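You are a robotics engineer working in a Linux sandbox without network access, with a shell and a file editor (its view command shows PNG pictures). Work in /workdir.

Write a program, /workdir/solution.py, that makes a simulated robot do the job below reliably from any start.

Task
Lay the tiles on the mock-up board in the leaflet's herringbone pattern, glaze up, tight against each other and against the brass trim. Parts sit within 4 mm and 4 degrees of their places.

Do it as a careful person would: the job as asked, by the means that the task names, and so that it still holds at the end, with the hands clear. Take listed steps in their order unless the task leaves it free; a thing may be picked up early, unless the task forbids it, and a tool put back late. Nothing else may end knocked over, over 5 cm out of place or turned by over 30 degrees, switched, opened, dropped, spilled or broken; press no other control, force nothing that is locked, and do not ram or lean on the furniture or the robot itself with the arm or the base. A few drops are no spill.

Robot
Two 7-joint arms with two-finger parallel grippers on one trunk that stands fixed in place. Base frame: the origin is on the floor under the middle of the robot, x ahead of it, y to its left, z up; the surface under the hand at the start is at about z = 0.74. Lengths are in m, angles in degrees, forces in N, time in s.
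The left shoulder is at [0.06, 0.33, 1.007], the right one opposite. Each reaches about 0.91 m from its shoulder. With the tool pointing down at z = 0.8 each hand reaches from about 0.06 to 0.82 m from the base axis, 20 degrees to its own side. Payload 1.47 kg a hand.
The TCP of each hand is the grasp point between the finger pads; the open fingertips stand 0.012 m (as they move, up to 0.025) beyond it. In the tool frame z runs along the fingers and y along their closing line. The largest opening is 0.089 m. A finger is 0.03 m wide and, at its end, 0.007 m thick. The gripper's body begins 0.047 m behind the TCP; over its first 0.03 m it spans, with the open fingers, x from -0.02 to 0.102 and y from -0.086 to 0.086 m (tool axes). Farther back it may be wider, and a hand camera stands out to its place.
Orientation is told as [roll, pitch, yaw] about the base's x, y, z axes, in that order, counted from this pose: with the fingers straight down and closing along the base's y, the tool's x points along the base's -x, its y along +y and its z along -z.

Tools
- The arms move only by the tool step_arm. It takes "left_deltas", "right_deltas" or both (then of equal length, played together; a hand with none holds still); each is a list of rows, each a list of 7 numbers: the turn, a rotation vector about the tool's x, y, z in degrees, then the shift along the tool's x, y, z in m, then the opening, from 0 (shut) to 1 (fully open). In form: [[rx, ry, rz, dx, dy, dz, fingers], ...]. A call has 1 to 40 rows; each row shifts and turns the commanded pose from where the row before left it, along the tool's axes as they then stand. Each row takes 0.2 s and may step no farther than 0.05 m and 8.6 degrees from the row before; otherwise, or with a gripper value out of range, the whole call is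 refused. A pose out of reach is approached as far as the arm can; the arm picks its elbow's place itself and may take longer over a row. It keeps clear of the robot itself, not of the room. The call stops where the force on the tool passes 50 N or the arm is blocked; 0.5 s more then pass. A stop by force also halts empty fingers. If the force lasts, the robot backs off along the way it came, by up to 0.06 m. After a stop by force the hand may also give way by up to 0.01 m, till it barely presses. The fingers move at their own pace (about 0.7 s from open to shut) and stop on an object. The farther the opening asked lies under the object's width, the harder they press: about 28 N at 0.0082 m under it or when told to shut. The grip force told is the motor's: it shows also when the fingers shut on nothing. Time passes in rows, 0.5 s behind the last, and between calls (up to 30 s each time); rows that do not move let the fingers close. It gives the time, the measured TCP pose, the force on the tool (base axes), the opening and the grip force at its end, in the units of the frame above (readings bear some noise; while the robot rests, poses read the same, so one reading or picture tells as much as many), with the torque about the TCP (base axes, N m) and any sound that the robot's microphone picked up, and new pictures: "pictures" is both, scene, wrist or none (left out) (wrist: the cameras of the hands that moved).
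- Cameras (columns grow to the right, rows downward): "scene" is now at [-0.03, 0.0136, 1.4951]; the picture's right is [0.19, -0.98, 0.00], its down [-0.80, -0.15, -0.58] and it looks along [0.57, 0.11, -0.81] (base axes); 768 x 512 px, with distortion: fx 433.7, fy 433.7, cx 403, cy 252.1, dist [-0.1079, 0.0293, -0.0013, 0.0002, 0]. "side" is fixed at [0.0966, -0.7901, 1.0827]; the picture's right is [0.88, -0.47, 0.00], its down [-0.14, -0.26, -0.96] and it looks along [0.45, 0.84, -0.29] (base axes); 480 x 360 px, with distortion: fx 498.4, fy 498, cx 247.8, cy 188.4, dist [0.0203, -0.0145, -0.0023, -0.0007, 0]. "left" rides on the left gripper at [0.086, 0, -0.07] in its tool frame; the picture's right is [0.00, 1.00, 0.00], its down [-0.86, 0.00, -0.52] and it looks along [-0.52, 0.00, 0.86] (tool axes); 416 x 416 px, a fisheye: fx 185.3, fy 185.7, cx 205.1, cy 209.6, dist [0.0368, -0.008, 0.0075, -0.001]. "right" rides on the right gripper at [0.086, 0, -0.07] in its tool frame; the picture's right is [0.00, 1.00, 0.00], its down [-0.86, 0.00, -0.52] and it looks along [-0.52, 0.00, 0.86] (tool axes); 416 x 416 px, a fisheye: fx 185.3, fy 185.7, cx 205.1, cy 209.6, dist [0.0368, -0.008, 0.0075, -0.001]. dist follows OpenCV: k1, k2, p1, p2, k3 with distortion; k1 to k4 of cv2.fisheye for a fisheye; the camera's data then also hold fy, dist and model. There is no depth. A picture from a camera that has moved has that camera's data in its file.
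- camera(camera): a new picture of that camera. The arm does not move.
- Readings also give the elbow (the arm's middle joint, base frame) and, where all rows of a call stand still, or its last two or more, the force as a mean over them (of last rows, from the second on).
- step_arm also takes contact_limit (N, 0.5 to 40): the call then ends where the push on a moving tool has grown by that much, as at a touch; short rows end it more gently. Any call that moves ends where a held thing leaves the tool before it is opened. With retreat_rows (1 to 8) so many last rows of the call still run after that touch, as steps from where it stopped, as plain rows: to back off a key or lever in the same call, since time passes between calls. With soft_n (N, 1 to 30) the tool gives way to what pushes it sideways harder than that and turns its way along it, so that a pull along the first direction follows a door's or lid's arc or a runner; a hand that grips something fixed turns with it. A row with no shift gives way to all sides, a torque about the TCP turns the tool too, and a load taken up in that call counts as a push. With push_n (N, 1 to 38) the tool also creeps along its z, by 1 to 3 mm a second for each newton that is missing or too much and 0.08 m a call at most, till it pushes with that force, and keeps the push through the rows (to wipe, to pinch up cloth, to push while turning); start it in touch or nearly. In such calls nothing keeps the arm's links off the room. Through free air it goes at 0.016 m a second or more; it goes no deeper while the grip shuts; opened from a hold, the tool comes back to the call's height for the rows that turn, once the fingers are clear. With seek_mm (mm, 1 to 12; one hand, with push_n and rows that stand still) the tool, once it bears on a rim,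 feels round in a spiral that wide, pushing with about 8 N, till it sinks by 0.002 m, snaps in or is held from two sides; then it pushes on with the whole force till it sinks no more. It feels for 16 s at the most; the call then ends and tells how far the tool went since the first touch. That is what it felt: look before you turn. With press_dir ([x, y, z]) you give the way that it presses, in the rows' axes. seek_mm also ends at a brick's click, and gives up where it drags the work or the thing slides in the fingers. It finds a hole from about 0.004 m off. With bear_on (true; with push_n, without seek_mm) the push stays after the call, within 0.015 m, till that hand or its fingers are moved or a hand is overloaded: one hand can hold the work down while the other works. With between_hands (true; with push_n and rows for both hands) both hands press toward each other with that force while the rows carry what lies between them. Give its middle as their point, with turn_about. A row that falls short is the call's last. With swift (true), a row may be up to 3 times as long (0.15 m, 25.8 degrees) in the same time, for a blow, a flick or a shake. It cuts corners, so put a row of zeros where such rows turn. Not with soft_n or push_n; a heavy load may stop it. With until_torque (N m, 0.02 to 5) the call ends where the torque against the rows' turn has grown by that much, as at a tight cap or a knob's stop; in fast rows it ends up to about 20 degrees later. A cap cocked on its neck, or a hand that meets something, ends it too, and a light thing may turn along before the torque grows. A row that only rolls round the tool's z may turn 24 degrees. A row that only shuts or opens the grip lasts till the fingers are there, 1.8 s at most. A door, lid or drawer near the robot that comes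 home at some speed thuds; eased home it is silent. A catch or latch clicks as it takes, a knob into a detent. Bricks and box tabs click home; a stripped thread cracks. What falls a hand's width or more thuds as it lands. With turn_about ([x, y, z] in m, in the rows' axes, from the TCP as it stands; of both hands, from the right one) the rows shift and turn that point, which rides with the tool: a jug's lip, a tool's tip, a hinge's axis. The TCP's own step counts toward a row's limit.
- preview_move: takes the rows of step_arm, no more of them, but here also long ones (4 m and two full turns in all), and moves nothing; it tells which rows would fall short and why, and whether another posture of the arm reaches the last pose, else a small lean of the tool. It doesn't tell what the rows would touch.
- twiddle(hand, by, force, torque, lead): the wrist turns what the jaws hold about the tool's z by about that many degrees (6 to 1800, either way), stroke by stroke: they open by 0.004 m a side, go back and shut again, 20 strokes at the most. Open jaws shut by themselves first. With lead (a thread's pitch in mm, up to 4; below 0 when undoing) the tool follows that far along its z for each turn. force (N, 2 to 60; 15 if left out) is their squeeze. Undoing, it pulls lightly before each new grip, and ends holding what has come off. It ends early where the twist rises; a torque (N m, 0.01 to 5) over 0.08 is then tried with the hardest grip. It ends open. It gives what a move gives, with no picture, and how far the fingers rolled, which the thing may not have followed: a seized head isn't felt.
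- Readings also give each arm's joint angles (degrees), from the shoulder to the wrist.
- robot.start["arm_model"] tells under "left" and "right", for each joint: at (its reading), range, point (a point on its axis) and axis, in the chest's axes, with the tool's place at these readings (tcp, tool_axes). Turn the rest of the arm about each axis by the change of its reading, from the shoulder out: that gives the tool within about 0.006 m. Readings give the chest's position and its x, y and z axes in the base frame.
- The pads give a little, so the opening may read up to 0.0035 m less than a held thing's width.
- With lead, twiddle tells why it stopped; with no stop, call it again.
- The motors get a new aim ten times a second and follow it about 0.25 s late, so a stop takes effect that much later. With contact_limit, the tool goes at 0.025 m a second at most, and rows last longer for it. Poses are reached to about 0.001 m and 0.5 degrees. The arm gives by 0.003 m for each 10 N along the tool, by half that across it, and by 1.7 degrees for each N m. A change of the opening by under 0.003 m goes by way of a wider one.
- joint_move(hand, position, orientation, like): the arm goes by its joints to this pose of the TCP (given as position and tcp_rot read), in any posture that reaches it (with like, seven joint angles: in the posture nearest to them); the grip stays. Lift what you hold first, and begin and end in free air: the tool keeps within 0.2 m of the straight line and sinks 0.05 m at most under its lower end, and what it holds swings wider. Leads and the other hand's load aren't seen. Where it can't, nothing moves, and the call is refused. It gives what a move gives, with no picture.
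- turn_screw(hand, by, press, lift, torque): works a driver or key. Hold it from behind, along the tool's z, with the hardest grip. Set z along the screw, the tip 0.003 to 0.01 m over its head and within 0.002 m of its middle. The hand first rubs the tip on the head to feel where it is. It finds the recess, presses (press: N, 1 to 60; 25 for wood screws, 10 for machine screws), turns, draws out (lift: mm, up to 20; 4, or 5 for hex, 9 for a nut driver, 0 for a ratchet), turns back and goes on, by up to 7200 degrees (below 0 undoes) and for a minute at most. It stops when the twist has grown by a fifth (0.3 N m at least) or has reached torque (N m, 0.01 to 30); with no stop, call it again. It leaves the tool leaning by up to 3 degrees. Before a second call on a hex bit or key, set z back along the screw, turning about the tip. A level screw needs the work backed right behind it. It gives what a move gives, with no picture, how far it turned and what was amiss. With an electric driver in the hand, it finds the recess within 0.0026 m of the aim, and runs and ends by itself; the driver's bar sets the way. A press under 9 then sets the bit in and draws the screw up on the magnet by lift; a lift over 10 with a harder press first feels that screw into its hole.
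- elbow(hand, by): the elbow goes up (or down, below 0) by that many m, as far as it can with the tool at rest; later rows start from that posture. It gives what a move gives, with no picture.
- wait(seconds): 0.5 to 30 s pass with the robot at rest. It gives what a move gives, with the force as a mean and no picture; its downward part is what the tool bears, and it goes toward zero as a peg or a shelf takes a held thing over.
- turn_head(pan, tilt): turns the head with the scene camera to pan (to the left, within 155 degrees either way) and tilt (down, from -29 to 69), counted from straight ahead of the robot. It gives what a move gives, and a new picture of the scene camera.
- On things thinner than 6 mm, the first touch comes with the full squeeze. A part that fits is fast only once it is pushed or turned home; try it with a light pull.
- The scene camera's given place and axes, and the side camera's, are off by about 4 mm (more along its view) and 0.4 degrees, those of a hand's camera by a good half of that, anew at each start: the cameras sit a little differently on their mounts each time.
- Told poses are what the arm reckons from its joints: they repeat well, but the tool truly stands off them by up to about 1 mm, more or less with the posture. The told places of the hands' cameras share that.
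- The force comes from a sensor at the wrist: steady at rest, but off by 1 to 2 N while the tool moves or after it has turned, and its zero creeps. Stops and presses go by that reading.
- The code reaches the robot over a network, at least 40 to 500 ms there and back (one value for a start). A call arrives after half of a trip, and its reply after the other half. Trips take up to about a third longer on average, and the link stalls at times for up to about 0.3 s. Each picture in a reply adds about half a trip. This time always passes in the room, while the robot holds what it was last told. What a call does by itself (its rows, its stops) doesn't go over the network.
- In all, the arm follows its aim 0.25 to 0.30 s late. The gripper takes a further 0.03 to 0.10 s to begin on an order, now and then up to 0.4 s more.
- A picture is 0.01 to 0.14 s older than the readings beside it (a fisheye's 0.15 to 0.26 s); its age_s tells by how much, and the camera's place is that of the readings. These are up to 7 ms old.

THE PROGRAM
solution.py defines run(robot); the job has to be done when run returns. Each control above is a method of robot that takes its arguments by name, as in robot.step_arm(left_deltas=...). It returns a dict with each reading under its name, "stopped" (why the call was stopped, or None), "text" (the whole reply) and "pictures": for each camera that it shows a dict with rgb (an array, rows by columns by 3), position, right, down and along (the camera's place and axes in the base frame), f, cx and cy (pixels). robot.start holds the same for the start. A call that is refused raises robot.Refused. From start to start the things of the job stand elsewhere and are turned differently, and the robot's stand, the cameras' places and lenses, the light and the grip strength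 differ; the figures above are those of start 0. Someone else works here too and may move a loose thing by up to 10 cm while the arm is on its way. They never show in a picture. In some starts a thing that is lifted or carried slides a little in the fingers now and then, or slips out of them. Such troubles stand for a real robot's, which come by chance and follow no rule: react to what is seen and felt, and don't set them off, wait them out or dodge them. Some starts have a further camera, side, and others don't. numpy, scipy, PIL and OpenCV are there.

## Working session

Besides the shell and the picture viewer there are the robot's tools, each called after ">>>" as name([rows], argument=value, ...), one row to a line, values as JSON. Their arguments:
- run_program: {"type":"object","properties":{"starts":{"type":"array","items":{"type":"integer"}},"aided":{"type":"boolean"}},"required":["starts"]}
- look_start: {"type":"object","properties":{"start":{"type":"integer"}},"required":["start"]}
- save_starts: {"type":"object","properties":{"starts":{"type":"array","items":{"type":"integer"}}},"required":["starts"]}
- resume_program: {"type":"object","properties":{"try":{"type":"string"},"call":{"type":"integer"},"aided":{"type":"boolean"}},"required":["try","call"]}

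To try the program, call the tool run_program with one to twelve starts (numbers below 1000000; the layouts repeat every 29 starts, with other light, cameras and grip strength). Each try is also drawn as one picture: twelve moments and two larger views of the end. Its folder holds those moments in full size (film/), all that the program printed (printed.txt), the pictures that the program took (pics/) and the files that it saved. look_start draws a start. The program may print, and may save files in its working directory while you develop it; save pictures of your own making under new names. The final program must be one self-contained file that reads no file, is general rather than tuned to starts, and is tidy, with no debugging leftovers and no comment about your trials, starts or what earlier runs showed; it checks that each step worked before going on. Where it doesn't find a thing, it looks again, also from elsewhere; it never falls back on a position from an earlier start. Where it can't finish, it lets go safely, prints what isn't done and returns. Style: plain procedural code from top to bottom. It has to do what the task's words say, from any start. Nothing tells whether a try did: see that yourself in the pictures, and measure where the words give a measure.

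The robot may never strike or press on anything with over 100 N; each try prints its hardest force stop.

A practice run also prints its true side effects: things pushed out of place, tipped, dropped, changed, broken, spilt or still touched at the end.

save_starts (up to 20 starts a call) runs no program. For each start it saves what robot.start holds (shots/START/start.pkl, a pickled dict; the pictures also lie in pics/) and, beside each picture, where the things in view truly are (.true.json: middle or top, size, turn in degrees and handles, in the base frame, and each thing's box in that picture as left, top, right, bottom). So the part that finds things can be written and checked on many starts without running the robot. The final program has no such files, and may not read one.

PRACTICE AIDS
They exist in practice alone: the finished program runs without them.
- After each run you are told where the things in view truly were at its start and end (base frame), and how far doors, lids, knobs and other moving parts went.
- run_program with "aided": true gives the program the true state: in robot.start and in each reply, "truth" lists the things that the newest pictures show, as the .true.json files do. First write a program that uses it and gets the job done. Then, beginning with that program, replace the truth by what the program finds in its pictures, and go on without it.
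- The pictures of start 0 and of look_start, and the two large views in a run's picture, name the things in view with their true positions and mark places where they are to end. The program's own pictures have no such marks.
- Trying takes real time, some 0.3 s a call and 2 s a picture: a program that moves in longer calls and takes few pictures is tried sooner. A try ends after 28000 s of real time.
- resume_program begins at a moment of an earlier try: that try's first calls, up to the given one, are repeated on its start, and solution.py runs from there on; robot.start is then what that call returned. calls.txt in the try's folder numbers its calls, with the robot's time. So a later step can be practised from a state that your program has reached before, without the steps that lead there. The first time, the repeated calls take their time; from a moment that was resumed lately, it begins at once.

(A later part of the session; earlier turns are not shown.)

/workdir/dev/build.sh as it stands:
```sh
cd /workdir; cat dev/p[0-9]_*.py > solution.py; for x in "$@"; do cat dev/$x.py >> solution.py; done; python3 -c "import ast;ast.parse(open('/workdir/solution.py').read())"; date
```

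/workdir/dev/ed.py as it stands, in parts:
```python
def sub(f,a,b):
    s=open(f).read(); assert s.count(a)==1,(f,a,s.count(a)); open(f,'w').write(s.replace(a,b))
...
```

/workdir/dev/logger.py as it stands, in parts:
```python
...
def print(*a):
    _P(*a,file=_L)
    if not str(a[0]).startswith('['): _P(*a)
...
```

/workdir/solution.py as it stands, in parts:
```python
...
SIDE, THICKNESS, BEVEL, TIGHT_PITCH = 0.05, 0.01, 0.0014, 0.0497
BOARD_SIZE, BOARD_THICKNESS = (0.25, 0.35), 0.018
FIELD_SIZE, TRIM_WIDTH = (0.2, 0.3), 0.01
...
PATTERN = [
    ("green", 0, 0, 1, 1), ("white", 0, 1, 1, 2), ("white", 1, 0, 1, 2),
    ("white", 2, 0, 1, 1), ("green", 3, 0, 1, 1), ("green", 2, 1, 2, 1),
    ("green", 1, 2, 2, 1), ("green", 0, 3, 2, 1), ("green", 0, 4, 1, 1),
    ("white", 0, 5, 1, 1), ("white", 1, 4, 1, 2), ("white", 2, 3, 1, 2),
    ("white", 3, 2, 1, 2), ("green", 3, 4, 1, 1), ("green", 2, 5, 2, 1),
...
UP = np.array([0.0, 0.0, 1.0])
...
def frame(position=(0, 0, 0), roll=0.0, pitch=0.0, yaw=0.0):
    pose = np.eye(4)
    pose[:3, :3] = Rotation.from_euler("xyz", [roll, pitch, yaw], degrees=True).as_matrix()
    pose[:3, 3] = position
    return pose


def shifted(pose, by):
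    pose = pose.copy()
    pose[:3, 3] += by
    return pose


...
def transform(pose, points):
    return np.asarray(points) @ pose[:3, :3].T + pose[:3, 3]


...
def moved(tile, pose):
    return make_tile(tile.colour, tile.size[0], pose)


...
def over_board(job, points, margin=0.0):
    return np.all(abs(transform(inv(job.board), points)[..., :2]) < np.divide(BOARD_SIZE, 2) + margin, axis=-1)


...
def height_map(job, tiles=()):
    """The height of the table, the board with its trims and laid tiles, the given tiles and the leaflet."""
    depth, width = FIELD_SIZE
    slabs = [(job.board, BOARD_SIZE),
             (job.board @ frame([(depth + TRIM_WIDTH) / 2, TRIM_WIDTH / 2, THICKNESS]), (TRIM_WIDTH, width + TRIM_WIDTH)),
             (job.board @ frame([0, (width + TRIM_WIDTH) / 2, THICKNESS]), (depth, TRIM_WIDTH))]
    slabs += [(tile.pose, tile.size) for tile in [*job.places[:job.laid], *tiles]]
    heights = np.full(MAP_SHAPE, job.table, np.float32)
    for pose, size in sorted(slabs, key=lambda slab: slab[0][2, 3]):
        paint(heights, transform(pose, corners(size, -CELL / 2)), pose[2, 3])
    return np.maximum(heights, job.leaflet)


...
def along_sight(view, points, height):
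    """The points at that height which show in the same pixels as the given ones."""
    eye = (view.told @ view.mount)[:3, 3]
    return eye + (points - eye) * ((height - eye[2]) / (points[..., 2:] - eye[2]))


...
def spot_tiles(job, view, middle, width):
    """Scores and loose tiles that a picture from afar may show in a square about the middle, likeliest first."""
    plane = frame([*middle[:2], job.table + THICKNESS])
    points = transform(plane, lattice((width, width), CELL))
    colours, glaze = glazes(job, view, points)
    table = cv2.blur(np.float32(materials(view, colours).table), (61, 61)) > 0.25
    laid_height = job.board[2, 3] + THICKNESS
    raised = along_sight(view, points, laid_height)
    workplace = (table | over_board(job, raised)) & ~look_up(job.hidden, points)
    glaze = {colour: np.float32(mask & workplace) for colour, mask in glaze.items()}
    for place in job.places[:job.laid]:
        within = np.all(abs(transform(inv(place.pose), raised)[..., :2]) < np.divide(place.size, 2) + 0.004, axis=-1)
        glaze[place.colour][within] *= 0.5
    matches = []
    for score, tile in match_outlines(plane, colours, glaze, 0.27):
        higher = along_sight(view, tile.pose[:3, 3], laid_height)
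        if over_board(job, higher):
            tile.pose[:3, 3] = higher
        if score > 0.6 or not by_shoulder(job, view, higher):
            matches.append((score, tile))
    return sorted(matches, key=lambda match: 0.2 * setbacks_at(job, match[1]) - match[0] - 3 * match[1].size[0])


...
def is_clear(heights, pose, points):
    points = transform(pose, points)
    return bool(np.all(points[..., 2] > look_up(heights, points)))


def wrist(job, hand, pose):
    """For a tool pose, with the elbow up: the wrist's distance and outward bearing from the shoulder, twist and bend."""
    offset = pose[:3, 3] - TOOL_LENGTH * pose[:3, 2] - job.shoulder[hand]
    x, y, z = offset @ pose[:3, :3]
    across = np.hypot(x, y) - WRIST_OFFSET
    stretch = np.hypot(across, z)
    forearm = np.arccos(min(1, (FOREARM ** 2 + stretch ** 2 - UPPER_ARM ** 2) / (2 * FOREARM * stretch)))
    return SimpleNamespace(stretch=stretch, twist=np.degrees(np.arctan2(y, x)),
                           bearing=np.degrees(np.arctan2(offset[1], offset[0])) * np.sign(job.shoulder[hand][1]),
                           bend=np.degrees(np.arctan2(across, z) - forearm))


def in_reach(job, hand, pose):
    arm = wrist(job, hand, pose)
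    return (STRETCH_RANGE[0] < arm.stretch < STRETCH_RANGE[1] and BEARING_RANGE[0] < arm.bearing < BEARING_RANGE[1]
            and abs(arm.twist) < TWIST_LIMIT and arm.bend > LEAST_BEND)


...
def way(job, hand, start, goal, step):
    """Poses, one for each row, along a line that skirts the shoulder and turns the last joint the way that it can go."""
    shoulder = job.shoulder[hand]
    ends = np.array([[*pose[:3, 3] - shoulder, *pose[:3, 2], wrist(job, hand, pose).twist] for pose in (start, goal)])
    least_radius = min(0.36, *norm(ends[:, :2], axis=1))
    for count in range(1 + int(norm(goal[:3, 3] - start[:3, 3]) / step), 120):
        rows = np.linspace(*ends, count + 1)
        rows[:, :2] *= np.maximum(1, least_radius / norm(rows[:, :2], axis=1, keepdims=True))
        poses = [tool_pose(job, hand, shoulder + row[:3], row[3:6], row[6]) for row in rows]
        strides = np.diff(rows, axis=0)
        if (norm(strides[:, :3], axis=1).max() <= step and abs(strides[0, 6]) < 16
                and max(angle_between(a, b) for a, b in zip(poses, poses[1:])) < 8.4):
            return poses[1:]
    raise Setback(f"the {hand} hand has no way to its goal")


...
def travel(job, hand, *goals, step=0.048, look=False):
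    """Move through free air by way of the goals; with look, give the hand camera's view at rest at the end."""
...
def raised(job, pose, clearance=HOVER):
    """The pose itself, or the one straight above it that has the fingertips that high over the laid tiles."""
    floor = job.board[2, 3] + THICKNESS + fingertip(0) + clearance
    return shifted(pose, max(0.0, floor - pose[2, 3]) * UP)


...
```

```bash
cd /workdir && sed -n 800,1130p solution.py
```

```text
# ---------------------------------------------------------------- choosing how to handle a tile

def rests_free(heights, tile, room):
    """Whether the tile would lie flat where its pose puts it, with that much room all round."""
    ground = tile.pose[2, 3] - THICKNESS
    under = look_up(heights, transform(tile.pose, corners(tile.size, -0.008)))
    around = look_up(heights, transform(tile.pose, lattice(tile.size, 0.005, room)))
    return under.min() > ground - 0.003 and around.max() < ground + 0.003


def effort(job, hand, pose):
    """A cost for bringing that hand into that pose."""
    arm = wrist(job, hand, pose)
    return (abs(arm.twist - wrist(job, hand, job.aim[hand]).twist) / 120 + max(0, abs(arm.twist) - 120) / 30
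            + max(0, arm.stretch - 0.62) / 0.01 + 3 * (job.working not in (None, hand)))


def grip_options(job, tile, heights, leans=(0, 10, -10, 20, 30, 40)):
    """The ways to grip the tile across its width, cheapest first. A hold is the tool's pose in the tile's frame."""
    depths = (0.008,) if tilt(tile.pose) < 1 else (0.007, 0.0055, 0.004)
    sweeps = {opening: gripper_points(opening, SIDE) for opening in (0.07, 0.062, 0.056)}
    grips = []
    for turn, lean in product(symmetries(tile), leans):
        rise = FINGER_WIDTH / 2 * abs(np.sin(np.radians(lean)))
        touching = frame([0, 0, rise], pitch=-lean, yaw=turn) @ frame([0, 0, fingertip(SIDE)], roll=180)
        for hand in HANDS:
            for depth, opening in product(depths, sweeps):
                hold = shifted(touching, -depth * UP)
                pose = tile.pose @ hold
                if in_reach(job, hand, pose) and is_clear(heights, pose, sweeps[opening]):
                    cost = effort(job, hand, pose) + abs(lean) / 10 + 200 * (0.07 - opening) + 1000 * (0.008 - depth)
                    grips.append(SimpleNamespace(hand=hand, hold=hold, opening=opening, cost=cost))
                    break
    return sorted(grips, key=lambda grip: grip.cost)


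def plan_carry(job, tile, heights, grips, spots):
    """The cheapest of the grips that also sets the tile down on one of the spots (cost, pose), or None."""
    sweep = gripper_points(RELEASE_OPENING, SIDE)
    turns = [frame(yaw=turn) for turn in symmetries(tile)]
    best = None
    for grip, (extra, spot), turn in product(grips, spots, turns):
        pick, put = tile.pose @ grip.hold, spot @ turn @ grip.hold
        if in_reach(job, grip.hand, put):
            cost = grip.cost + extra + effort(job, grip.hand, put) + 3 * apart(pick, put)
            if (best is None or cost < best.cost) and is_clear(heights, put, sweep):
                best = SimpleNamespace(action=carry, hand=grip.hand, pose=pick, opening=grip.opening,
                                       hold=grip.hold, spot=spot @ turn, cost=cost)
    return best


def spots_before(job, place, heights):
    """Where to set a tile down to push it into its place: a finger's room away, or more if the arm needs it."""
    spots = []
    for ahead, aside in product(range(4), repeat=2):
        pose = shifted(place.pose, -job.board[:3, :2] @ (FINGER_ROOM + 0.014 * np.array([ahead, aside])))
        if ahead + aside < 4 and rests_free(heights, moved(place, pose), 0.008):
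            spots.append((1.3 * (ahead + aside), pose))
    return spots


def plan_turn_over(job, tile, heights):
    """A way to turn an upturned tile over where it lies: up on its end, and down again from its other side; or None."""
    if tile.colour != "upturned" or not on_table(job, tile) or not rests_free(heights, tile, 0.02):
        return None
    sweep = gripper_points(FULL_OPENING, SIDE)
    on_end = frame([THICKNESS / 2, 0, tile.size[0] / 2 - THICKNESS], pitch=90)
    for grip in grip_options(job, tile, heights, leans=(50,)):
        pick = tile.pose @ grip.hold
        before, after = (frame(tile.pose[:3, 3], yaw=heading(pick) + turn) for turn in (0, 180))
        hand, hold = grip.hand, inv(before) @ pick
        poses = before @ on_end @ hold, after @ on_end @ hold, after @ hold
        if all(in_reach(job, hand, pose) and is_clear(heights, pose, sweep) for pose in poses):
            down = SimpleNamespace(hand=hand, pose=poses[1], opening=grip.opening, hold=hold, spot=after)
            return SimpleNamespace(action=turn_over, hand=hand, pose=pick, opening=grip.opening, hold=hold,
                                   spot=before @ on_end, down=down, cost=grip.cost + effort(job, hand, poses[2]))
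    return None


def plan_sequel(job, tile, heights, spots):
    """What would follow with ease once the tile lies there: turning it over, or a carry to the spots, if any."""
    if tile.colour == "upturned":
        return plan_turn_over(job, tile, heights)
    easy = [grip for grip in grip_options(job, tile, heights, leans=(0, 10, -10, 20))
            if wrist(job, grip.hand, tile.pose @ grip.hold).stretch < 0.61]
    return plan_carry(job, tile, heights, easy, spots or [(0, tile.pose)])


def plan_set_aside(job, tile, heights, grips, spots):
    """A carry to a bare part of the table, from which one of the hands gets the tile on to the spots, if any."""
    if not grips:
        return None
    room = CELL * cv2.distanceTransform(np.uint8(job.bare & (heights < job.table + 0.003)), cv2.DIST_L2, 3)
    points = (lattice((0.42, 1.32), 0.03) + [0.51, 0, job.table + THICKNESS]).reshape(-1, 3)
    points = points[look_up(room, points) > tile.size[0] / 2 + 0.025]
    if not spots and on_table(job, tile):
        points = points[(norm(points - tile.pose[:3, 3], axis=1) > 0.15) & (points[:, 0] < 0.6)]
    goal = spots[0][1] if spots else job.board
    detour = norm(points - tile.pose[:3, 3], axis=1) + norm(points - goal[:3, 3], axis=1)
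    plans = []
    for point, yaw in product(points[np.argsort(detour)], (0, 90)):
        there = moved(tile, frame(point, yaw=yaw))
        plan = plan_carry(job, tile, heights, grips[:4], [(8, there.pose)])
        sequel = plan and plan_sequel(job, there, heights, spots)
        if sequel:
            plan.cost += sequel.cost
            plans.append(plan)
        if len(plans) >= 12:
            break
    return min(plans, key=lambda plan: plan.cost, default=None)


def pressing_options(job, tile, heights):
    """Hands and poses in which the nearly shut fingers, leaning outward, just touch the tile's top; best first."""
    sweep = gripper_points(DRAG_OPENING, DRAG_OPENING)
    ends = (0,) if tile.size[0] == SIDE else (0, SIDE / 2, -SIDE / 2)
    options = []
    for hand, end, inset in product(HANDS, ends, (0, 0.01, 0.018)):
        outward = tile.pose[:3, 3] - job.shoulder[hand]
        point = transform(tile.pose, [end, 0, 0] - inset * unit(outward @ tile.pose[:3, :3] * [1, 1, 0]))
        for lean, swing, turn in product((15, 30, 45, 55), (0, 20, -20, 40, -40), (0, 90, -90)):
            pose = (frame(point, pitch=-lean, yaw=np.degrees(np.arctan2(outward[1], outward[0])) + swing)
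                    @ frame([FINGER_WIDTH / 2, 0, fingertip(DRAG_OPENING)], roll=180, yaw=turn))
            if in_reach(job, hand, pose) and is_clear(heights, pose, sweep):
                cost = lean / 30 + 100 * inset + 200 * abs(end) + abs(swing) / 15 + abs(turn) / 20
                options.append((cost + 3 * (job.working not in (None, hand)), hand, pose))
    return [option[1:] for option in sorted(options, key=lambda option: option[0])]


def plan_drag(job, tile, heights):
    """A way to draw a tile by its top to where it can be gripped, if it is too far, hemmed in or propped up."""
    presses = pressing_options(job, tile, heights)
    if not presses:
        return None
    footprint = transform(tile.pose, lattice(tile.size, 0.005, -0.001))
    ground = max(job.table, look_up(heights, footprint).min(), lowest_corner(tile) - THICKNESS)
    sweep = gripper_points(DRAG_OPENING, DRAG_OPENING)
    shifts = []
    for bearing in range(0, 360, 20):
        direction = frame(yaw=heading(tile.pose) + bearing)[:3, 0]
        blocked = np.sum(look_up(heights, footprint) > ground + 0.005)
        for distance in np.arange(0.01, 0.22, 0.01):
            under = look_up(heights, footprint + distance * direction)
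            if np.sum(under > ground + 0.005) > blocked:
                break
            blocked = np.sum(under > ground + 0.005)
            shifts.append((distance, direction, under.max()))
    for distance, direction, level in sorted(shifts, key=lambda shift: shift[0]):
        short, there = (moved(tile, levelled(shifted(tile.pose, d * direction), level + THICKNESS))
                        for d in (distance - 0.015, distance))
        near = min(norm((short.pose[:3, 3] - job.shoulder[hand])[:2]) for hand in HANDS) < 0.8
        if not (near and distance > 0.025 and rests_free(heights, there, 0.008) and grip_options(job, short, heights)
                and grip_options(job, there, heights)):
            continue
        for hand, pose in presses:
            stations = [shifted(pose, share * distance * direction) for share in (0.33, 0.67, 1)]
            if all(in_reach(job, hand, station) and is_clear(heights, station, sweep) for station in stations):
                return SimpleNamespace(action=drag, hand=hand, pose=pose, opening=DRAG_OPENING,
                                       shift=distance * direction, spot=there.pose, cost=30 + 10 * distance)
    return None


def plan_push(job, tile, place, axis):
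    """A way to push the tile home along one of the board's axes with the flat of the shut fingers, or None."""
    heights = surroundings(job, tile)
    direction = job.board[:3, axis]
    rear = (corners(tile.size) @ tile.pose[:3, :3].T @ direction).max() + 0.005
    half = (corners(place.size) @ place.pose[:3, :3].T @ direction).max()
    distance = misfit(job, tile, place)[0][axis] + rear - half
    start = levelled(shifted(tile.pose, -rear * direction), job.board[2, 3] + PUSH_HEIGHT)[:3, 3]
    sweep = gripper_points(0, 0)
    plans = []
    for sideways, ahead, turn in product((0, 10, -10, 20, -20, 30, -30), (0, 10, 20), (90, -90)):
        slope = np.radians(abs(sideways))
        bearing = min(FINGER_WIDTH, (THICKNESS - PUSH_HEIGHT) / max(np.sin(slope), 1e-6))
        offset = [0, np.sign(sideways) * (FINGER_WIDTH - bearing) / 2 * np.cos(slope),
                  FINGER_WIDTH / 2 * np.sin(slope) + max(0, 2 * FINGER_THICKNESS * np.sin(np.radians(ahead)) - 0.0015)]
        pose = (frame(start, yaw=heading(job.board) + 90 * axis) @ frame(offset, roll=sideways) @ frame(pitch=-ahead)
                @ frame([-FINGER_THICKNESS, 0, fingertip(0)], roll=180, yaw=turn))
        for hand in HANDS:
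            ends = pose, shifted(pose, max(0, distance - 0.005) * direction)
            if all(in_reach(job, hand, shifted(end, 0.01 * direction)) and is_clear(heights, end, sweep) for end in ends):
                cost = effort(job, hand, ends[1]) + (sideways / 15) ** 2 + (ahead / 9) ** 2
                plans.append(SimpleNamespace(hand=hand, pose=pose, direction=direction, distance=distance, cost=cost))
    return min(plans, key=lambda plan: plan.cost, default=None)


def lies_before(job, tile, place):
    """Whether the tile lies on the board such that two pushes bring it into the place."""
    if place is None or tile.name != place.name or tilt(tile.pose) > 1:
        return False
    gap, askew = misfit(job, tile, place)
    return -0.004 < min(gap[:2]) < 0.045 and max(gap[:2]) < 0.078 and abs(gap[2]) < 0.003 and askew < 15


def sits_in(job, tile, place, tolerance):
    gap, askew = misfit(job, tile, place)
    return lies_before(job, tile, place) and max(gap[:2]) < tolerance[0] and askew < tolerance[1]


def plan_for(job, tile, place):
    """The next thing to do with a tile that is to go to the place, or out of the way; None if there is no way."""
    heights = surroundings(job, tile)
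    spots = [] if place is None else spots_before(job, place, heights)
    if any(lies_on(other, tile) for other in workable(job)) or (place is not None and not spots):
        return None
    grips = grip_options(job, tile, heights)
    if grips and setbacks_at(job, tile) > 1:
        plan = plan_drag(job, tile, heights)
        if plan is not None:
            return plan
    return (plan_turn_over(job, tile, heights) or plan_carry(job, tile, heights, grips, spots)
            or plan_set_aside(job, tile, heights, grips, spots) or plan_drag(job, tile, heights))


def workable(job):
    """The loose tiles, but for those that have come to nothing time and again."""
    return [tile for tile in job.loose if setbacks_at(job, tile) < 4]


def strays(job):
    """The loose tiles that lie on the board or lean on it."""
    return [tile for tile in workable(job) if not on_table(job, tile) and over_board(job, tile.pose[:3, 3], SIDE)]


def choose(job, place):
    """Which tile to handle next and where it is bound: one that is in the way, else one for the place; or None."""
    wanted = [tile for tile in workable(job) if place is not None and tile.name == place.name]
    astray = strays(job)
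    for tile in wanted:
        alone = len(astray) == 1 and astray[0] is tile
        if sits_in(job, tile, place, FAIR) or (alone and (lies_before(job, tile, place) or plan_for(job, tile, place))):
            return tile, place
    upturned = [tile for tile in workable(job) if tile.colour == "upturned"]
    crowding = [tile for tile in workable(job)
                if any(0 < apart(tile.pose, other.pose) < 0.16 for other in astray + wanted + upturned)]
    for tiles, goal in ((astray, None), (wanted, place), (upturned, None), (crowding, None)):
        plans = [(plan_for(job, tile, goal), tile) for tile in tiles]
        costs = [(plan.cost + 8 * setbacks_at(job, tile), tile) for plan, tile in plans if plan is not None]
        if costs:
            return min(costs, key=lambda entry: entry[0])[1], goal
    return None


# ---------------------------------------------------------------- handling a tile

def replace_tile(job, old, new):
    """Keep track of a tile that was seen from close by or was moved; new is None if it is gone."""
    job.loose = [tile for tile in job.loose if tile is not old]
    if new is not None:
        job.loose.append(new)
        job.at_work_on = new
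    return new


def views_from_above(job, point, height=0.12, hand=None, twists=(-100, 0, 100)):
    """A hand camera's views from over the point, or from as near to that as the hand gets, one for each twist."""
    hand = hand or min(HANDS, key=lambda name: norm(point - job.shoulder[name]) - 0.08 * (name == job.working))
    employ(job, hand)
    job.opening[hand] = FULL_OPENING
    outward = (point - job.shoulder[hand]) * [1, 1, 0]
    sweep = gripper_points(FULL_OPENING, FULL_OPENING)
    views = []
    for twist in sorted(twists, reverse=bool(wrist(job, hand, job.aim[hand]).twist > 0)):
        for distance in np.arange(np.clip(norm(outward) - 0.02, 0.3, 0.68), 0.25, -0.02):
            position = np.append((job.shoulder[hand] + distance * unit(outward))[:2], job.board[2, 3] + height)
            pose = tool_pose(job, hand, position, -UP, twist)
            if is_clear(job.leaflet, shifted(pose, -0.04 * UP), sweep):
                break
        views.append(travel(job, hand, pose, look=True))
    return views


def inspect(job, view, tile):
    """Measure the tile in the view or, if it does not lie as expected, from three sides."""
    found = confirm_tile(job, view, tile) or measure_tile(job, views_from_above(job, tile.pose[:3, 3]), tile)
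    replace_tile(job, tile, found)
    if found is None:
        raise Setback(f"the {tile.name} is not where it was")
    return found


def hover_pose(job, plan):
    return raised(job, shifted(plan.pose, HOVER * UP), 0.045)


def pick_up(job, tile, plan):
    hand, normal = plan.hand, tile.pose[:3, 2]
    job.opening[hand] = plan.opening
    travel(job, hand, hover_pose(job, plan), *(shifted(plan.pose, d * normal) for d in (0.04, 0.014)), step=0.025)
    went, _ = feel(job, hand, -normal, 0.014, 0)
    if went < 0.0115:
        raise Setback(f"a finger met something beside the {tile.name}")
    set_fingers(job, hand, GRIP_OPENING)
    if not holds_tile(job, hand):
        set_fingers(job, hand, GRIP_OPENING)
    if not holds_tile(job, hand):
        set_fingers(job, hand, plan.opening)
        raise Setback(f"the fingers did not close on the {tile.name}")


def set_down(job, tile, plan, view):
    """Lower the held tile on to its spot, allowing for how it sits in the fingers, and let go once it bears."""
    hand = plan.hand
    held = measured_pose(job, hand) @ inv(plan.hold)
    seen, agreement = fit_rectangle([view], held, tile.face, (16, 8, 4), (0, 2, 4))
    slide = (seen[:3, 3] - held[:3, 3]) * [1, 1, 0]
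    if agreement > 0.6 and norm(slide) > 0.003:
        travel(job, hand, shifted(job.aim[hand], -slide), step=0.01)
    depth = held[2, 3] - plan.spot[2, 3]
    sag = np.clip(lowest_corner(moved(tile, held)) - lowest_corner(moved(tile, seen)), 0, 0.012)
    feel(job, hand, -UP, depth - sag, sag + 0.006, limit=4.0)
    set_fingers(job, hand, RELEASE_OPENING)


def find_dropped(job, hand, tile):
    """Look under the hand for a tile that has left the fingers; it may have landed either side up."""
    below = levelled(measured_pose(job, hand) @ frame([0, 0, fingertip(SIDE)]), job.table + THICKNESS)
    travel(job, hand, raised(job, job.aim[hand]), step=0.02)
    views = views_from_above(job, below[:3, 3], hand=hand)
    for colour in sorted({tile.colour, "upturned"}):
        replace_tile(job, tile, measure_tile(job, views, make_tile(colour, tile.size[0], below)))
    job.at_work_on = tile


def transfer(job, tile, plan):
    """Pick the tile up, move it just clear of all that lies about and set it down on the plan's spot."""
    hand = plan.hand
    pick_up(job, tile, plan)
    replace_tile(job, tile, None)
    clearance = CARRY_CLEARANCE + max(0, lowest_corner(tile) - job.board[2, 3] - THICKNESS)
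```

```bash
cd /workdir && sed -n 1130,1430p solution.py
```

```text
    clearance = CARRY_CLEARANCE + max(0, lowest_corner(tile) - job.board[2, 3] - THICKNESS)
    goals = [raised(job, pose, clearance + end[2, 3] - lowest_corner(moved(tile, end)))
             for pose, end in ((job.aim[hand], tile.pose), (plan.spot @ plan.hold, plan.spot))]
    try:
        view = travel(job, hand, *goals, step=0.025, look=True)
    except Setback:
        if holds_tile(job, hand):
            raise
    if not holds_tile(job, hand):
        find_dropped(job, hand, tile)
        raise Setback(f"the {tile.name} slipped out of the fingers")
    set_down(job, tile, plan, view)


def withdraw(job, hand):
    """Lift the fingers off a tile that was set down, and give the hand camera's view of it."""
    return travel(job, hand, shifted(job.aim[hand], 0.012 * UP), raised(job, job.aim[hand], 0.05), step=0.025, look=True)


def carry(job, tile, plan):
    """Take the tile to the plan's spot. Gives the tile as it is then seen to lie."""
    transfer(job, tile, plan)
    return inspect(job, withdraw(job, plan.hand), moved(tile, plan.spot))


def turn_over(job, tile, plan):
    """Stand an upturned tile on its end, take it anew from its glazed side and lay it down. Gives it as then seen."""
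    hand, down = plan.hand, plan.down
    transfer(job, tile, plan)
    set_fingers(job, hand, FULL_OPENING)
    travel(job, hand, *(shifted(pose, (tile.size[0] / 2 + 0.035) * UP) for pose in (job.aim[hand], down.pose)), step=0.02)
    transfer(job, moved(tile, down.pose @ inv(down.hold)), down)
    view = withdraw(job, hand)
    green, white = (make_tile(colour, tile.size[0], down.spot) for colour in ("green", "white"))
    return inspect(job, view, green if shows(job, view, green) else white)


def drag(job, tile, plan):
    """Draw the tile along with the fingertips pressed lightly on its top. Gives it as it is then seen to lie."""
    hand = plan.hand
    job.opening[hand] = plan.opening
    travel(job, hand, hover_pose(job, plan), shifted(plan.pose, 0.012 * UP), step=0.02)
    if not feel(job, hand, -UP, 0.012, 0.006, limit=3.5)[1]:
        raise Setback(f"the fingertips did not find the {tile.name}")
    start = job.aim[hand]
    marks = np.linspace(0, 1, 2 + int(norm(plan.shift) / 0.0065))
    play(job, hand, [start] * 3 + [shifted(start, mark * plan.shift) for mark in marks],
         push_n=6, press_dir=(-UP @ start[:3, :3]).tolist())
    job.aim[hand] = measured_pose(job, hand)
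    replace_tile(job, tile, None)
    return inspect(job, travel(job, hand, raised(job, job.aim[hand]), step=0.02, look=True), moved(tile, plan.spot))


def push(job, tile, place, axis):
    """Push the tile along one of the board's axes till it is felt to stop. Tells whether it got to its place."""
    plan = plan_push(job, tile, place, axis)
    if plan is None:
        raise Setback(f"no hand gets behind the {tile.name}")
    hand = plan.hand
    approach = [] if hand == job.working else [raised(job, plan.pose)]
    employ(job, hand)
    job.opening[hand] = 0.0
    travel(job, hand, *approach, shifted(plan.pose, 0.025 * UP), shifted(plan.pose, 0.012 * UP), step=0.03)
    if feel(job, hand, -UP, 0.012, 0)[0] < 0.009:
        raise Setback(f"the fingers met something behind the {tile.name}")
    left = plan.distance
    for _ in range(3):
        went, touched = feel(job, hand, plan.direction, left, PUSH_BEYOND, limit=6.0)
        left -= went
        if left < 0.0005:
            break
    job.in_doubt |= not touched
    back = shifted(job.aim[hand], -0.004 * plan.direction)
    travel(job, hand, back, shifted(back, 0.025 * UP), step=0.015)
    return touched and left < 0.003


def seat(job, tile, place):
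    """Push the tile into the corner that the trims and its neighbours form, till it is seen to sit there."""
    for tolerance in (SNUG, SNUG, FAIR, FAIR):
        if sits_in(job, tile, place, tolerance):
            replace_tile(job, tile, None)
            job.laid += 1
            return
        if not lies_before(job, tile, place):
            break
        gap = misfit(job, tile, place)[0]
        for axis in np.argsort(-gap[:2]):
            if not push(job, tile, place, axis):
                break
            gap[axis] = 0
            tile = replace_tile(job, tile, moved(tile, shifted(place.pose, -job.board[:3, :2] @ gap[:2])))
        hand = job.working
        job.opening[hand] = FULL_OPENING
        tile = inspect(job, travel(job, hand, raised(job, job.aim[hand], 0.075), step=0.02, look=True), tile)
    raise Setback(f"the {tile.name} did not go home")


def handle(job, tile, place):
    """Bring the tile into the place, by way of other spots if need be; without a place, out of the way."""
    job.at_work_on = tile
    for step in range(10):
        if lies_before(job, tile, place) and setbacks_at(job, tile) < 2:
            if step > 0:
                seat(job, tile, place)
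                return
            tile = inspect(job, views_from_above(job, tile.pose[:3, 3], twists=(0,))[0], tile)
            continue
        plan = plan_for(job, tile, place)
        if plan is None:
            raise Setback(f"no hand gets at the {tile.name}")
        if step > 0 and plan.hand == job.working:
            tile = plan.action(job, tile, plan)
            if place is None:
                return
        else:
            employ(job, plan.hand)
            job.opening[plan.hand] = plan.opening
            tile = inspect(job, travel(job, plan.hand, hover_pose(job, plan), look=True), tile)
    raise Setback(f"the {tile.name} is getting no nearer to its place")


# ---------------------------------------------------------------- the job

def begin(robot):
    start = robot.start
    job = SimpleNamespace(
        robot=robot, reply=start, aim={}, opening={}, shoulder={}, working=None,
        mounts={camera: np.eye(4) for camera in ("scene", *HANDS)},
        table=ROUGH_TABLE_HEIGHT, bare=np.ones(MAP_SHAPE, bool), hidden=np.zeros(MAP_SHAPE, bool),
        leaflet=np.zeros(MAP_SHAPE, np.float32),
        board=None, located=False, places=[], laid=0, in_doubt=False, loose=[],
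        at_work_on=None, setbacks=[], fresh_starts=0)
    for hand in HANDS:
        job.shoulder[hand] = np.add(start["chest position"], start["arm_model"][hand]["point"][0])
        job.opening[hand] = FULL_OPENING
        job.aim[hand] = measured_pose(job, hand)
    return job


def head_view(job, pan_by=0, tilt_by=0):
    pan, down = job.robot.start["head pan, tilt"]
    reply = job.robot.turn_head(pan=pan + pan_by, tilt=min(down + tilt_by, 68))
    return make_view(job, "scene", reply["pictures"]["scene"])


def locate_board(job):
    """Find the board with the head, then measure it with both hands' cameras and take its height by touch."""
    park(job)
    for hand in HANDS:
        settle_arm(job, hand)
    for turn in HEAD_TURNS:
        view = head_view(job, *turn)
        job.board = spot_board(job, view)
        if job.board is not None:
            break
    else:
        raise Setback("the mock-up board is nowhere to be seen")
    chart_table(job, view)
    sightings = [(view, job.board)]
    middle = job.board[:3, 3]
    for hand in sorted(HANDS, key=lambda name: -norm(middle - job.shoulder[name])):
        for view in views_from_above(job, middle, 0.19, hand, (-90, 0, 90)):
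            board = spot_board(job, view)
            if board is not None and apart(board, job.board) < 0.04:
                sightings.append((view, board))
    if len(sightings) < 3:
        raise Setback("the hand cameras do not make out the board")
    calibrate(job, sightings, (0, 1, 2, 5))
    point = transform(job.board, [-0.04, 0.06 * np.sign(job.shoulder[hand][1]), fingertip(0) + 0.015])
    job.opening[hand] = 0.0
    travel(job, hand, tool_pose(job, hand, point, -UP, wrist(job, hand, job.aim[hand]).twist))
    went, touched = feel(job, hand, -UP, 0.012, 0.02, limit=3.5)
    if not touched:
        raise Setback("the fingers do not find the board")
    job.board[2, 3] += 0.015 - went
    calibrate(job, sightings, (0, 1, 5))
    job.located = True


def survey(job):
    """With both arms out of the way, see which tiles lie where."""
    park(job)
    view = head_view(job)
    chart_table(job, view)
    take_stock(job, view, job.board[:3, 3], 1.4)
    job.in_doubt |= bool(strays(job)) or not all(shows(job, view, place) for place in job.places[:job.laid])


def tip_over(job, point):
    """Pass the shut fingers slowly over the point, above all that lies flat, so that a tile on its edge lies down."""
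    hand = min(HANDS, key=lambda name: norm(point - job.shoulder[name]))
    outward = unit((point - job.board[:3, 3]) * [1, 1, 0])
    direction = transform(frame(yaw=(0, 60, -60)[job.fresh_starts % 3]), outward)
    start = raised(job, tool_pose(job, hand, point - 0.07 * direction, -UP, 0), 0.007)
    sweep = gripper_points(0, 0)
    if all(in_reach(job, hand, pose) and is_clear(job.leaflet, pose, sweep)
           for pose in (start, shifted(start, 0.09 * direction))):
        employ(job, hand)
        job.opening[hand] = 0.0
        travel(job, hand, shifted(start, 0.09 * UP))
        if not feel(job, hand, -UP, 0.09, 0)[1]:
            feel(job, hand, direction, 0.09, 0)
        travel(job, hand, shifted(job.aim[hand], 0.09 * UP), step=0.02)


def search(job, place):
    """Look from elsewhere for a tile to go on with: with the head turned, then with the hands' cameras."""
    for turn in HEAD_TURNS[1:]:
        take_stock(job, head_view(job, *turn), job.board[:3, 3], 1.6)
        choice = choose(job, place)
        if choice is not None:
            return choice
    standing = spot_standing(job, head_view(job))
    if standing is not None:
        tip_over(job, standing)
    for aside, ahead in product((0.35, 0, -0.35), (-0.25, 0.05)):
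        point = transform(job.board, [ahead, aside, 0])
        take_stock(job, views_from_above(job, point, 0.22, twists=(0,))[0], point, 0.6)
        choice = choose(job, place)
        if choice is not None:
            return choice
    raise Setback("no tile to go on with is in sight and within reach")


def laid_tile(job, views, place):
    """The tile in or about the place, or None. Joints between like tiles are faint, so its glaze alone will do."""
    tile = moved(place, fit_rectangle(views, place.pose, place.face, (6, 4, 3))[0])
    riding = moved(place, fit_rectangle(views, tile.pose, place.face, (7, 4, 3), range(6))[0])
    if tilt(riding.pose) > 9 and support(job, views, riding) > support(job, views, tile) + 0.2:
        return riding
    glazed = np.any([glazes(job, view, face_points(tile))[1][tile.colour] for view in views], axis=0)
    return tile if glazed.mean() > 0.92 or support(job, views, tile) > 0.5 else None


def review(job):
    """Check the laid tiles from above and push back what has crept out. Tells whether all sat in their places.

    If a tile is missing or rides on a neighbour, it counts as loose again, and so do those laid after it.
    """
    overviews = views_from_above(job, job.board[:3, 3], 0.17)
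    sound = True
    for index, place in enumerate(job.places[:job.laid]):
        tile = laid_tile(job, overviews, place)
        if tile is None or not sits_in(job, tile, place, SNUG):
            tile = laid_tile(job, views_from_above(job, place.pose[:3, 3]), place)
        if tile is None or tilt(tile.pose) > 1:
            job.loose += [moved(each, each.pose) for each in (tile, *job.places[index + 1:job.laid]) if each is not None]
            job.laid = index
            raise Setback(f"a laid {place.name} has left its place")
        sound &= sits_in(job, tile, place, FAIR)
        for axis in (0, 1):
            if not sits_in(job, tile, place, SNUG) and plan_push(job, tile, place, axis) is not None:
                push(job, tile, place, axis)
    job.in_doubt = False
    return sound


def advance(job):
    """Do the next thing that the job needs. Tells whether the job is done."""
    job.at_work_on = None
    if not job.located:
        locate_board(job)
    survey(job)
    place = job.places[job.laid] if job.laid < len(PATTERN) else None
    if place is None and not strays(job):
        if not review(job):
            raise Setback("the pattern is not tight")
        return True
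    if job.in_doubt and job.laid > 0 and not strays(job):
        review(job)
    handle(job, *(choose(job, place) or search(job, place)))
    return False


def run(robot):
    job = begin(robot)
    done = False
    while not done and job.fresh_starts <= MOST_FRESH_STARTS and job.reply["time_s"] < MOST_SECONDS:
        try:
            done = advance(job)
        except (Setback, robot.Refused) as setback:
            print(f"Setback: {setback}")
            if job.at_work_on is None:  # no tile is to blame, so all of them get another chance
                job.setbacks = []
                job.fresh_starts += 1
            else:
                job.setbacks.append(job.at_work_on)
    try:
        park(job)
    except (Setback, robot.Refused) as setback:
        print(f"The hands may not be clear: {setback}")
    if done:
        print(f"All {len(PATTERN)} tiles are laid and checked.")
    else:
        print(f"Not done: {len(PATTERN) - job.laid} of {len(PATTERN)} tiles are not laid, and the rest may not be tight.")
```

```bash
cd /workdir && python3 - <<'E'
import ast,re,collections
src=open('solution.py').read()
t=ast.parse(src)
names=collections.Counter(n.id for n in ast.walk(t) if isinstance(n,ast.Name) and isinstance(n.ctx,ast.Load))
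for n in t.body:
    if isinstance(n,(ast.FunctionDef,ast.ClassDef)) and not names[n.name]: print('unused def',n.name)
    if isinstance(n,ast.Assign):
        for x in ast.walk(n):
            if isinstance(x,ast.Name) and isinstance(x.ctx,ast.Store) and not names[x.id]: print('unused const',x.id)
    if isinstance(n,(ast.Import,ast.ImportFrom)):
        for a in n.names:
            if not names[a.asname or a.name]: print('unused import',a.name)
import builtins
glob={n.name for n in t.body if isinstance(n,(ast.FunctionDef,ast.ClassDef))}|{x.id for n in t.body if isinstance(n,ast.Assign) for x in ast.walk(n) if isinstance(x,ast.Name) and isinstance(x.ctx,ast.Store)}|{(a.asname or a.name) for n in t.body if isinstance(n,(ast.Import,ast.ImportFrom)) for a in n.names}|set(dir(builtins))
for f in t.body:
    if isinstance(f,ast.FunctionDef):
        st={x.id for x in ast.walk(f) if isinstance(x,ast.Name) and isinstance(x.ctx,ast.Store)}|{a.arg for g in ast.walk(f) if isinstance(g,(ast.FunctionDef,ast.Lambda)) for a in g.args.args+g.args.kwonlyargs+([g.args.vararg] if g.args.vararg else [])+([g.args.kwarg] if g.args.kwarg else [])}|{g.name for g in ast.walk(f) if isinstance(g,ast.FunctionDef) and g is not f}|{h.name for h in ast.walk(f) if isinstance(h,ast.ExceptHandler) and h.name}
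        ld={x.id for x in ast.walk(f) if isinstance(x,ast.Name) and isinstance(x.ctx,ast.Load)}
        if st-ld-{'_'}: print(f.name,'unused',st-ld-{'_'})
        if ld-st-glob: print(f.name,'undefined',ld-st-glob)
        sh=(st&glob)-set(dir(builtins))
        if sh: print(f.name,'shadows',sh)
for i,l in enumerate(src.splitlines(),1):
    if len(l)>120: print(i,len(l))
E
grep -n "^# ------" -B2 solution.py | head -40
```

```text
unused def run
spot_tiles shadows {'raised'}
192 122
629 121
656 121
981 122
1146 121
1160 122
1377 121
1425 122
51-
52-
53:# ---------------------------------------------------------------- geometry
--
169-
170-
171:# ---------------------------------------------------------------- the map of the table
--
204-
205-
206:# ---------------------------------------------------------------- pictures
--
326-
327-
328:# ---------------------------------------------------------------- finding the board
--
408-
409-
410:# ---------------------------------------------------------------- finding tiles
--
599-    return found
600-
601:# ---------------------------------------------------------------- moving the arms
--
798-
799-
800:# ---------------------------------------------------------------- choosing how to handle a tile
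--
1042-
1043-
1044:# ---------------------------------------------------------------- handling a tile
--
1250-
1251-
1252:# ---------------------------------------------------------------- the job
```

```bash
cd /workdir && cat dev/ed.py && ls dev/p[0-9]_* && tail -c 200 dev/p2_*.py | cat -A | tail -5; head -c 200 dev/p3_*.py | cat -A | head -4
```

```text
def sub(f,a,b):
    s=open(f).read(); assert s.count(a)==1,(f,a,s.count(a)); open(f,'w').write(s.replace(a,b))
def cut(f,a,z,b):
    s=open(f).read(); i=s.index(a); j=s.index(z,i) if z else len(s); open(f,'w').write(s[:i]+b+s[j:])
p1,p2,p3,p4,p5=['/workdir/dev/'+n for n in('p1_geometry.py','p2_vision.py','p3_motion.py','p4_plan.py','p5_job.py')]
dev/p1_geometry.py
dev/p2_vision.py
dev/p3_motion.py
dev/p4_plan.py
dev/p5_job.py
        merit = agreement - 1.5 * apart(tile.pose, expected.pose)$
        if agreement > 0.52 and merit > best:$
            best, found = merit, tile$
    return found$
$
# ---------------------------------------------------------------- moving the arms$
$
def fingertip(opening):$
    """How far the fingertips stand beyond the TCP; their linkage swings them forward as the
```

```bash
cd /workdir && mkdir -p dev/bak13 && cp dev/p[0-9]_*.py dev/bak13/ && python3 - <<'E'
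exec(open('dev/ed.py').read())
def any_sub(a,b):
    fs=[f for f in (p1,p2,p3,p4,p5) if a in open(f).read()]
    assert len(fs)==1,(a,fs)
    sub(fs[0],a,b)
open(p2,'a').write("\n")
any_sub('''    slabs = [(job.board, BOARD_SIZE),
             (job.board @ frame([(depth + TRIM_WIDTH) / 2, TRIM_WIDTH / 2, THICKNESS]), (TRIM_WIDTH, width + TRIM_WIDTH)),
             (job.board @ frame([0, (width + TRIM_WIDTH) / 2, THICKNESS]), (depth, TRIM_WIDTH))]
''','''    top = job.board @ frame(THICKNESS * UP)
    slabs = [(job.board, BOARD_SIZE),
             (top @ frame([(depth + TRIM_WIDTH) / 2, TRIM_WIDTH / 2, 0]), (TRIM_WIDTH, width + TRIM_WIDTH)),
             (top @ frame([0, (width + TRIM_WIDTH) / 2, 0]), (depth, TRIM_WIDTH))]
''')
any_sub('''    raised = along_sight(view, points, laid_height)
    workplace = (table | over_board(job, raised))''','''    lifted = along_sight(view, points, laid_height)
    workplace = (table | over_board(job, lifted))''')
any_sub('transform(inv(place.pose), raised)','transform(inv(place.pose), lifted)')
any_sub('''"""For a tool pose, with the elbow up: the wrist's distance and outward bearing from the shoulder, twist and bend."""''',
        '''"""For a tool pose, elbow up: the wrist's distance and outward bearing from the shoulder, its twist and bend."""''')
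any_sub('''"""Poses, one for each row, along a line that skirts the shoulder and turns the last joint the way that it can go."""''',
        '''"""Poses, a row each, along a line that skirts the shoulder and turns the last joint the way that it can go."""''')
any_sub('''            if all(in_reach(job, hand, shifted(end, 0.01 * direction)) and is_clear(heights, end, sweep) for end in ends):
''','''            if all(in_reach(job, hand, shifted(end, 0.01 * direction)) and is_clear(heights, end, sweep)
                   for end in ends):
''')
any_sub('''    return travel(job, hand, shifted(job.aim[hand], 0.012 * UP), raised(job, job.aim[hand], 0.05), step=0.025, look=True)
''','''    start = job.aim[hand]
    return travel(job, hand, shifted(start, 0.012 * UP), raised(job, start, 0.05), step=0.025, look=True)
''')
any_sub('''    travel(job, hand, *(shifted(pose, (tile.size[0] / 2 + 0.035) * UP) for pose in (job.aim[hand], down.pose)), step=0.02)
''','''    over = (tile.size[0] / 2 + 0.035) * UP
    travel(job, hand, shifted(job.aim[hand], over), shifted(down.pose, over), step=0.02)
''')
any_sub('''            job.loose += [moved(each, each.pose) for each in (tile, *job.places[index + 1:job.laid]) if each is not None]
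''','''            undone = [tile, *job.places[index + 1:job.laid]]
            job.loose += [moved(each, each.pose) for each in undone if each is not None]
''')
any_sub('''        print(f"Not done: {len(PATTERN) - job.laid} of {len(PATTERN)} tiles are not laid, and the rest may not be tight.")''',
'''        print(f"Not done: {len(PATTERN) - job.laid} of {len(PATTERN)} tiles are not laid; the rest may not be tight.")''')
E
bash dev/build.sh; awk 'length>120{print FILENAME": "FNR}' solution.py; tail -5 solution.py; md5sum solution.py
```

```text
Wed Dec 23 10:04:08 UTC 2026
        print(f"The hands may not be clear: {setback}")
    if done:
        print(f"All {len(PATTERN)} tiles are laid and checked.")
    else:
        print(f"Not done: {len(PATTERN) - job.laid} of {len(PATTERN)} tiles are not laid; the rest may not be tight.")
cdda3adf0986795a9cf3cfb71d14ef4b  solution.py
```

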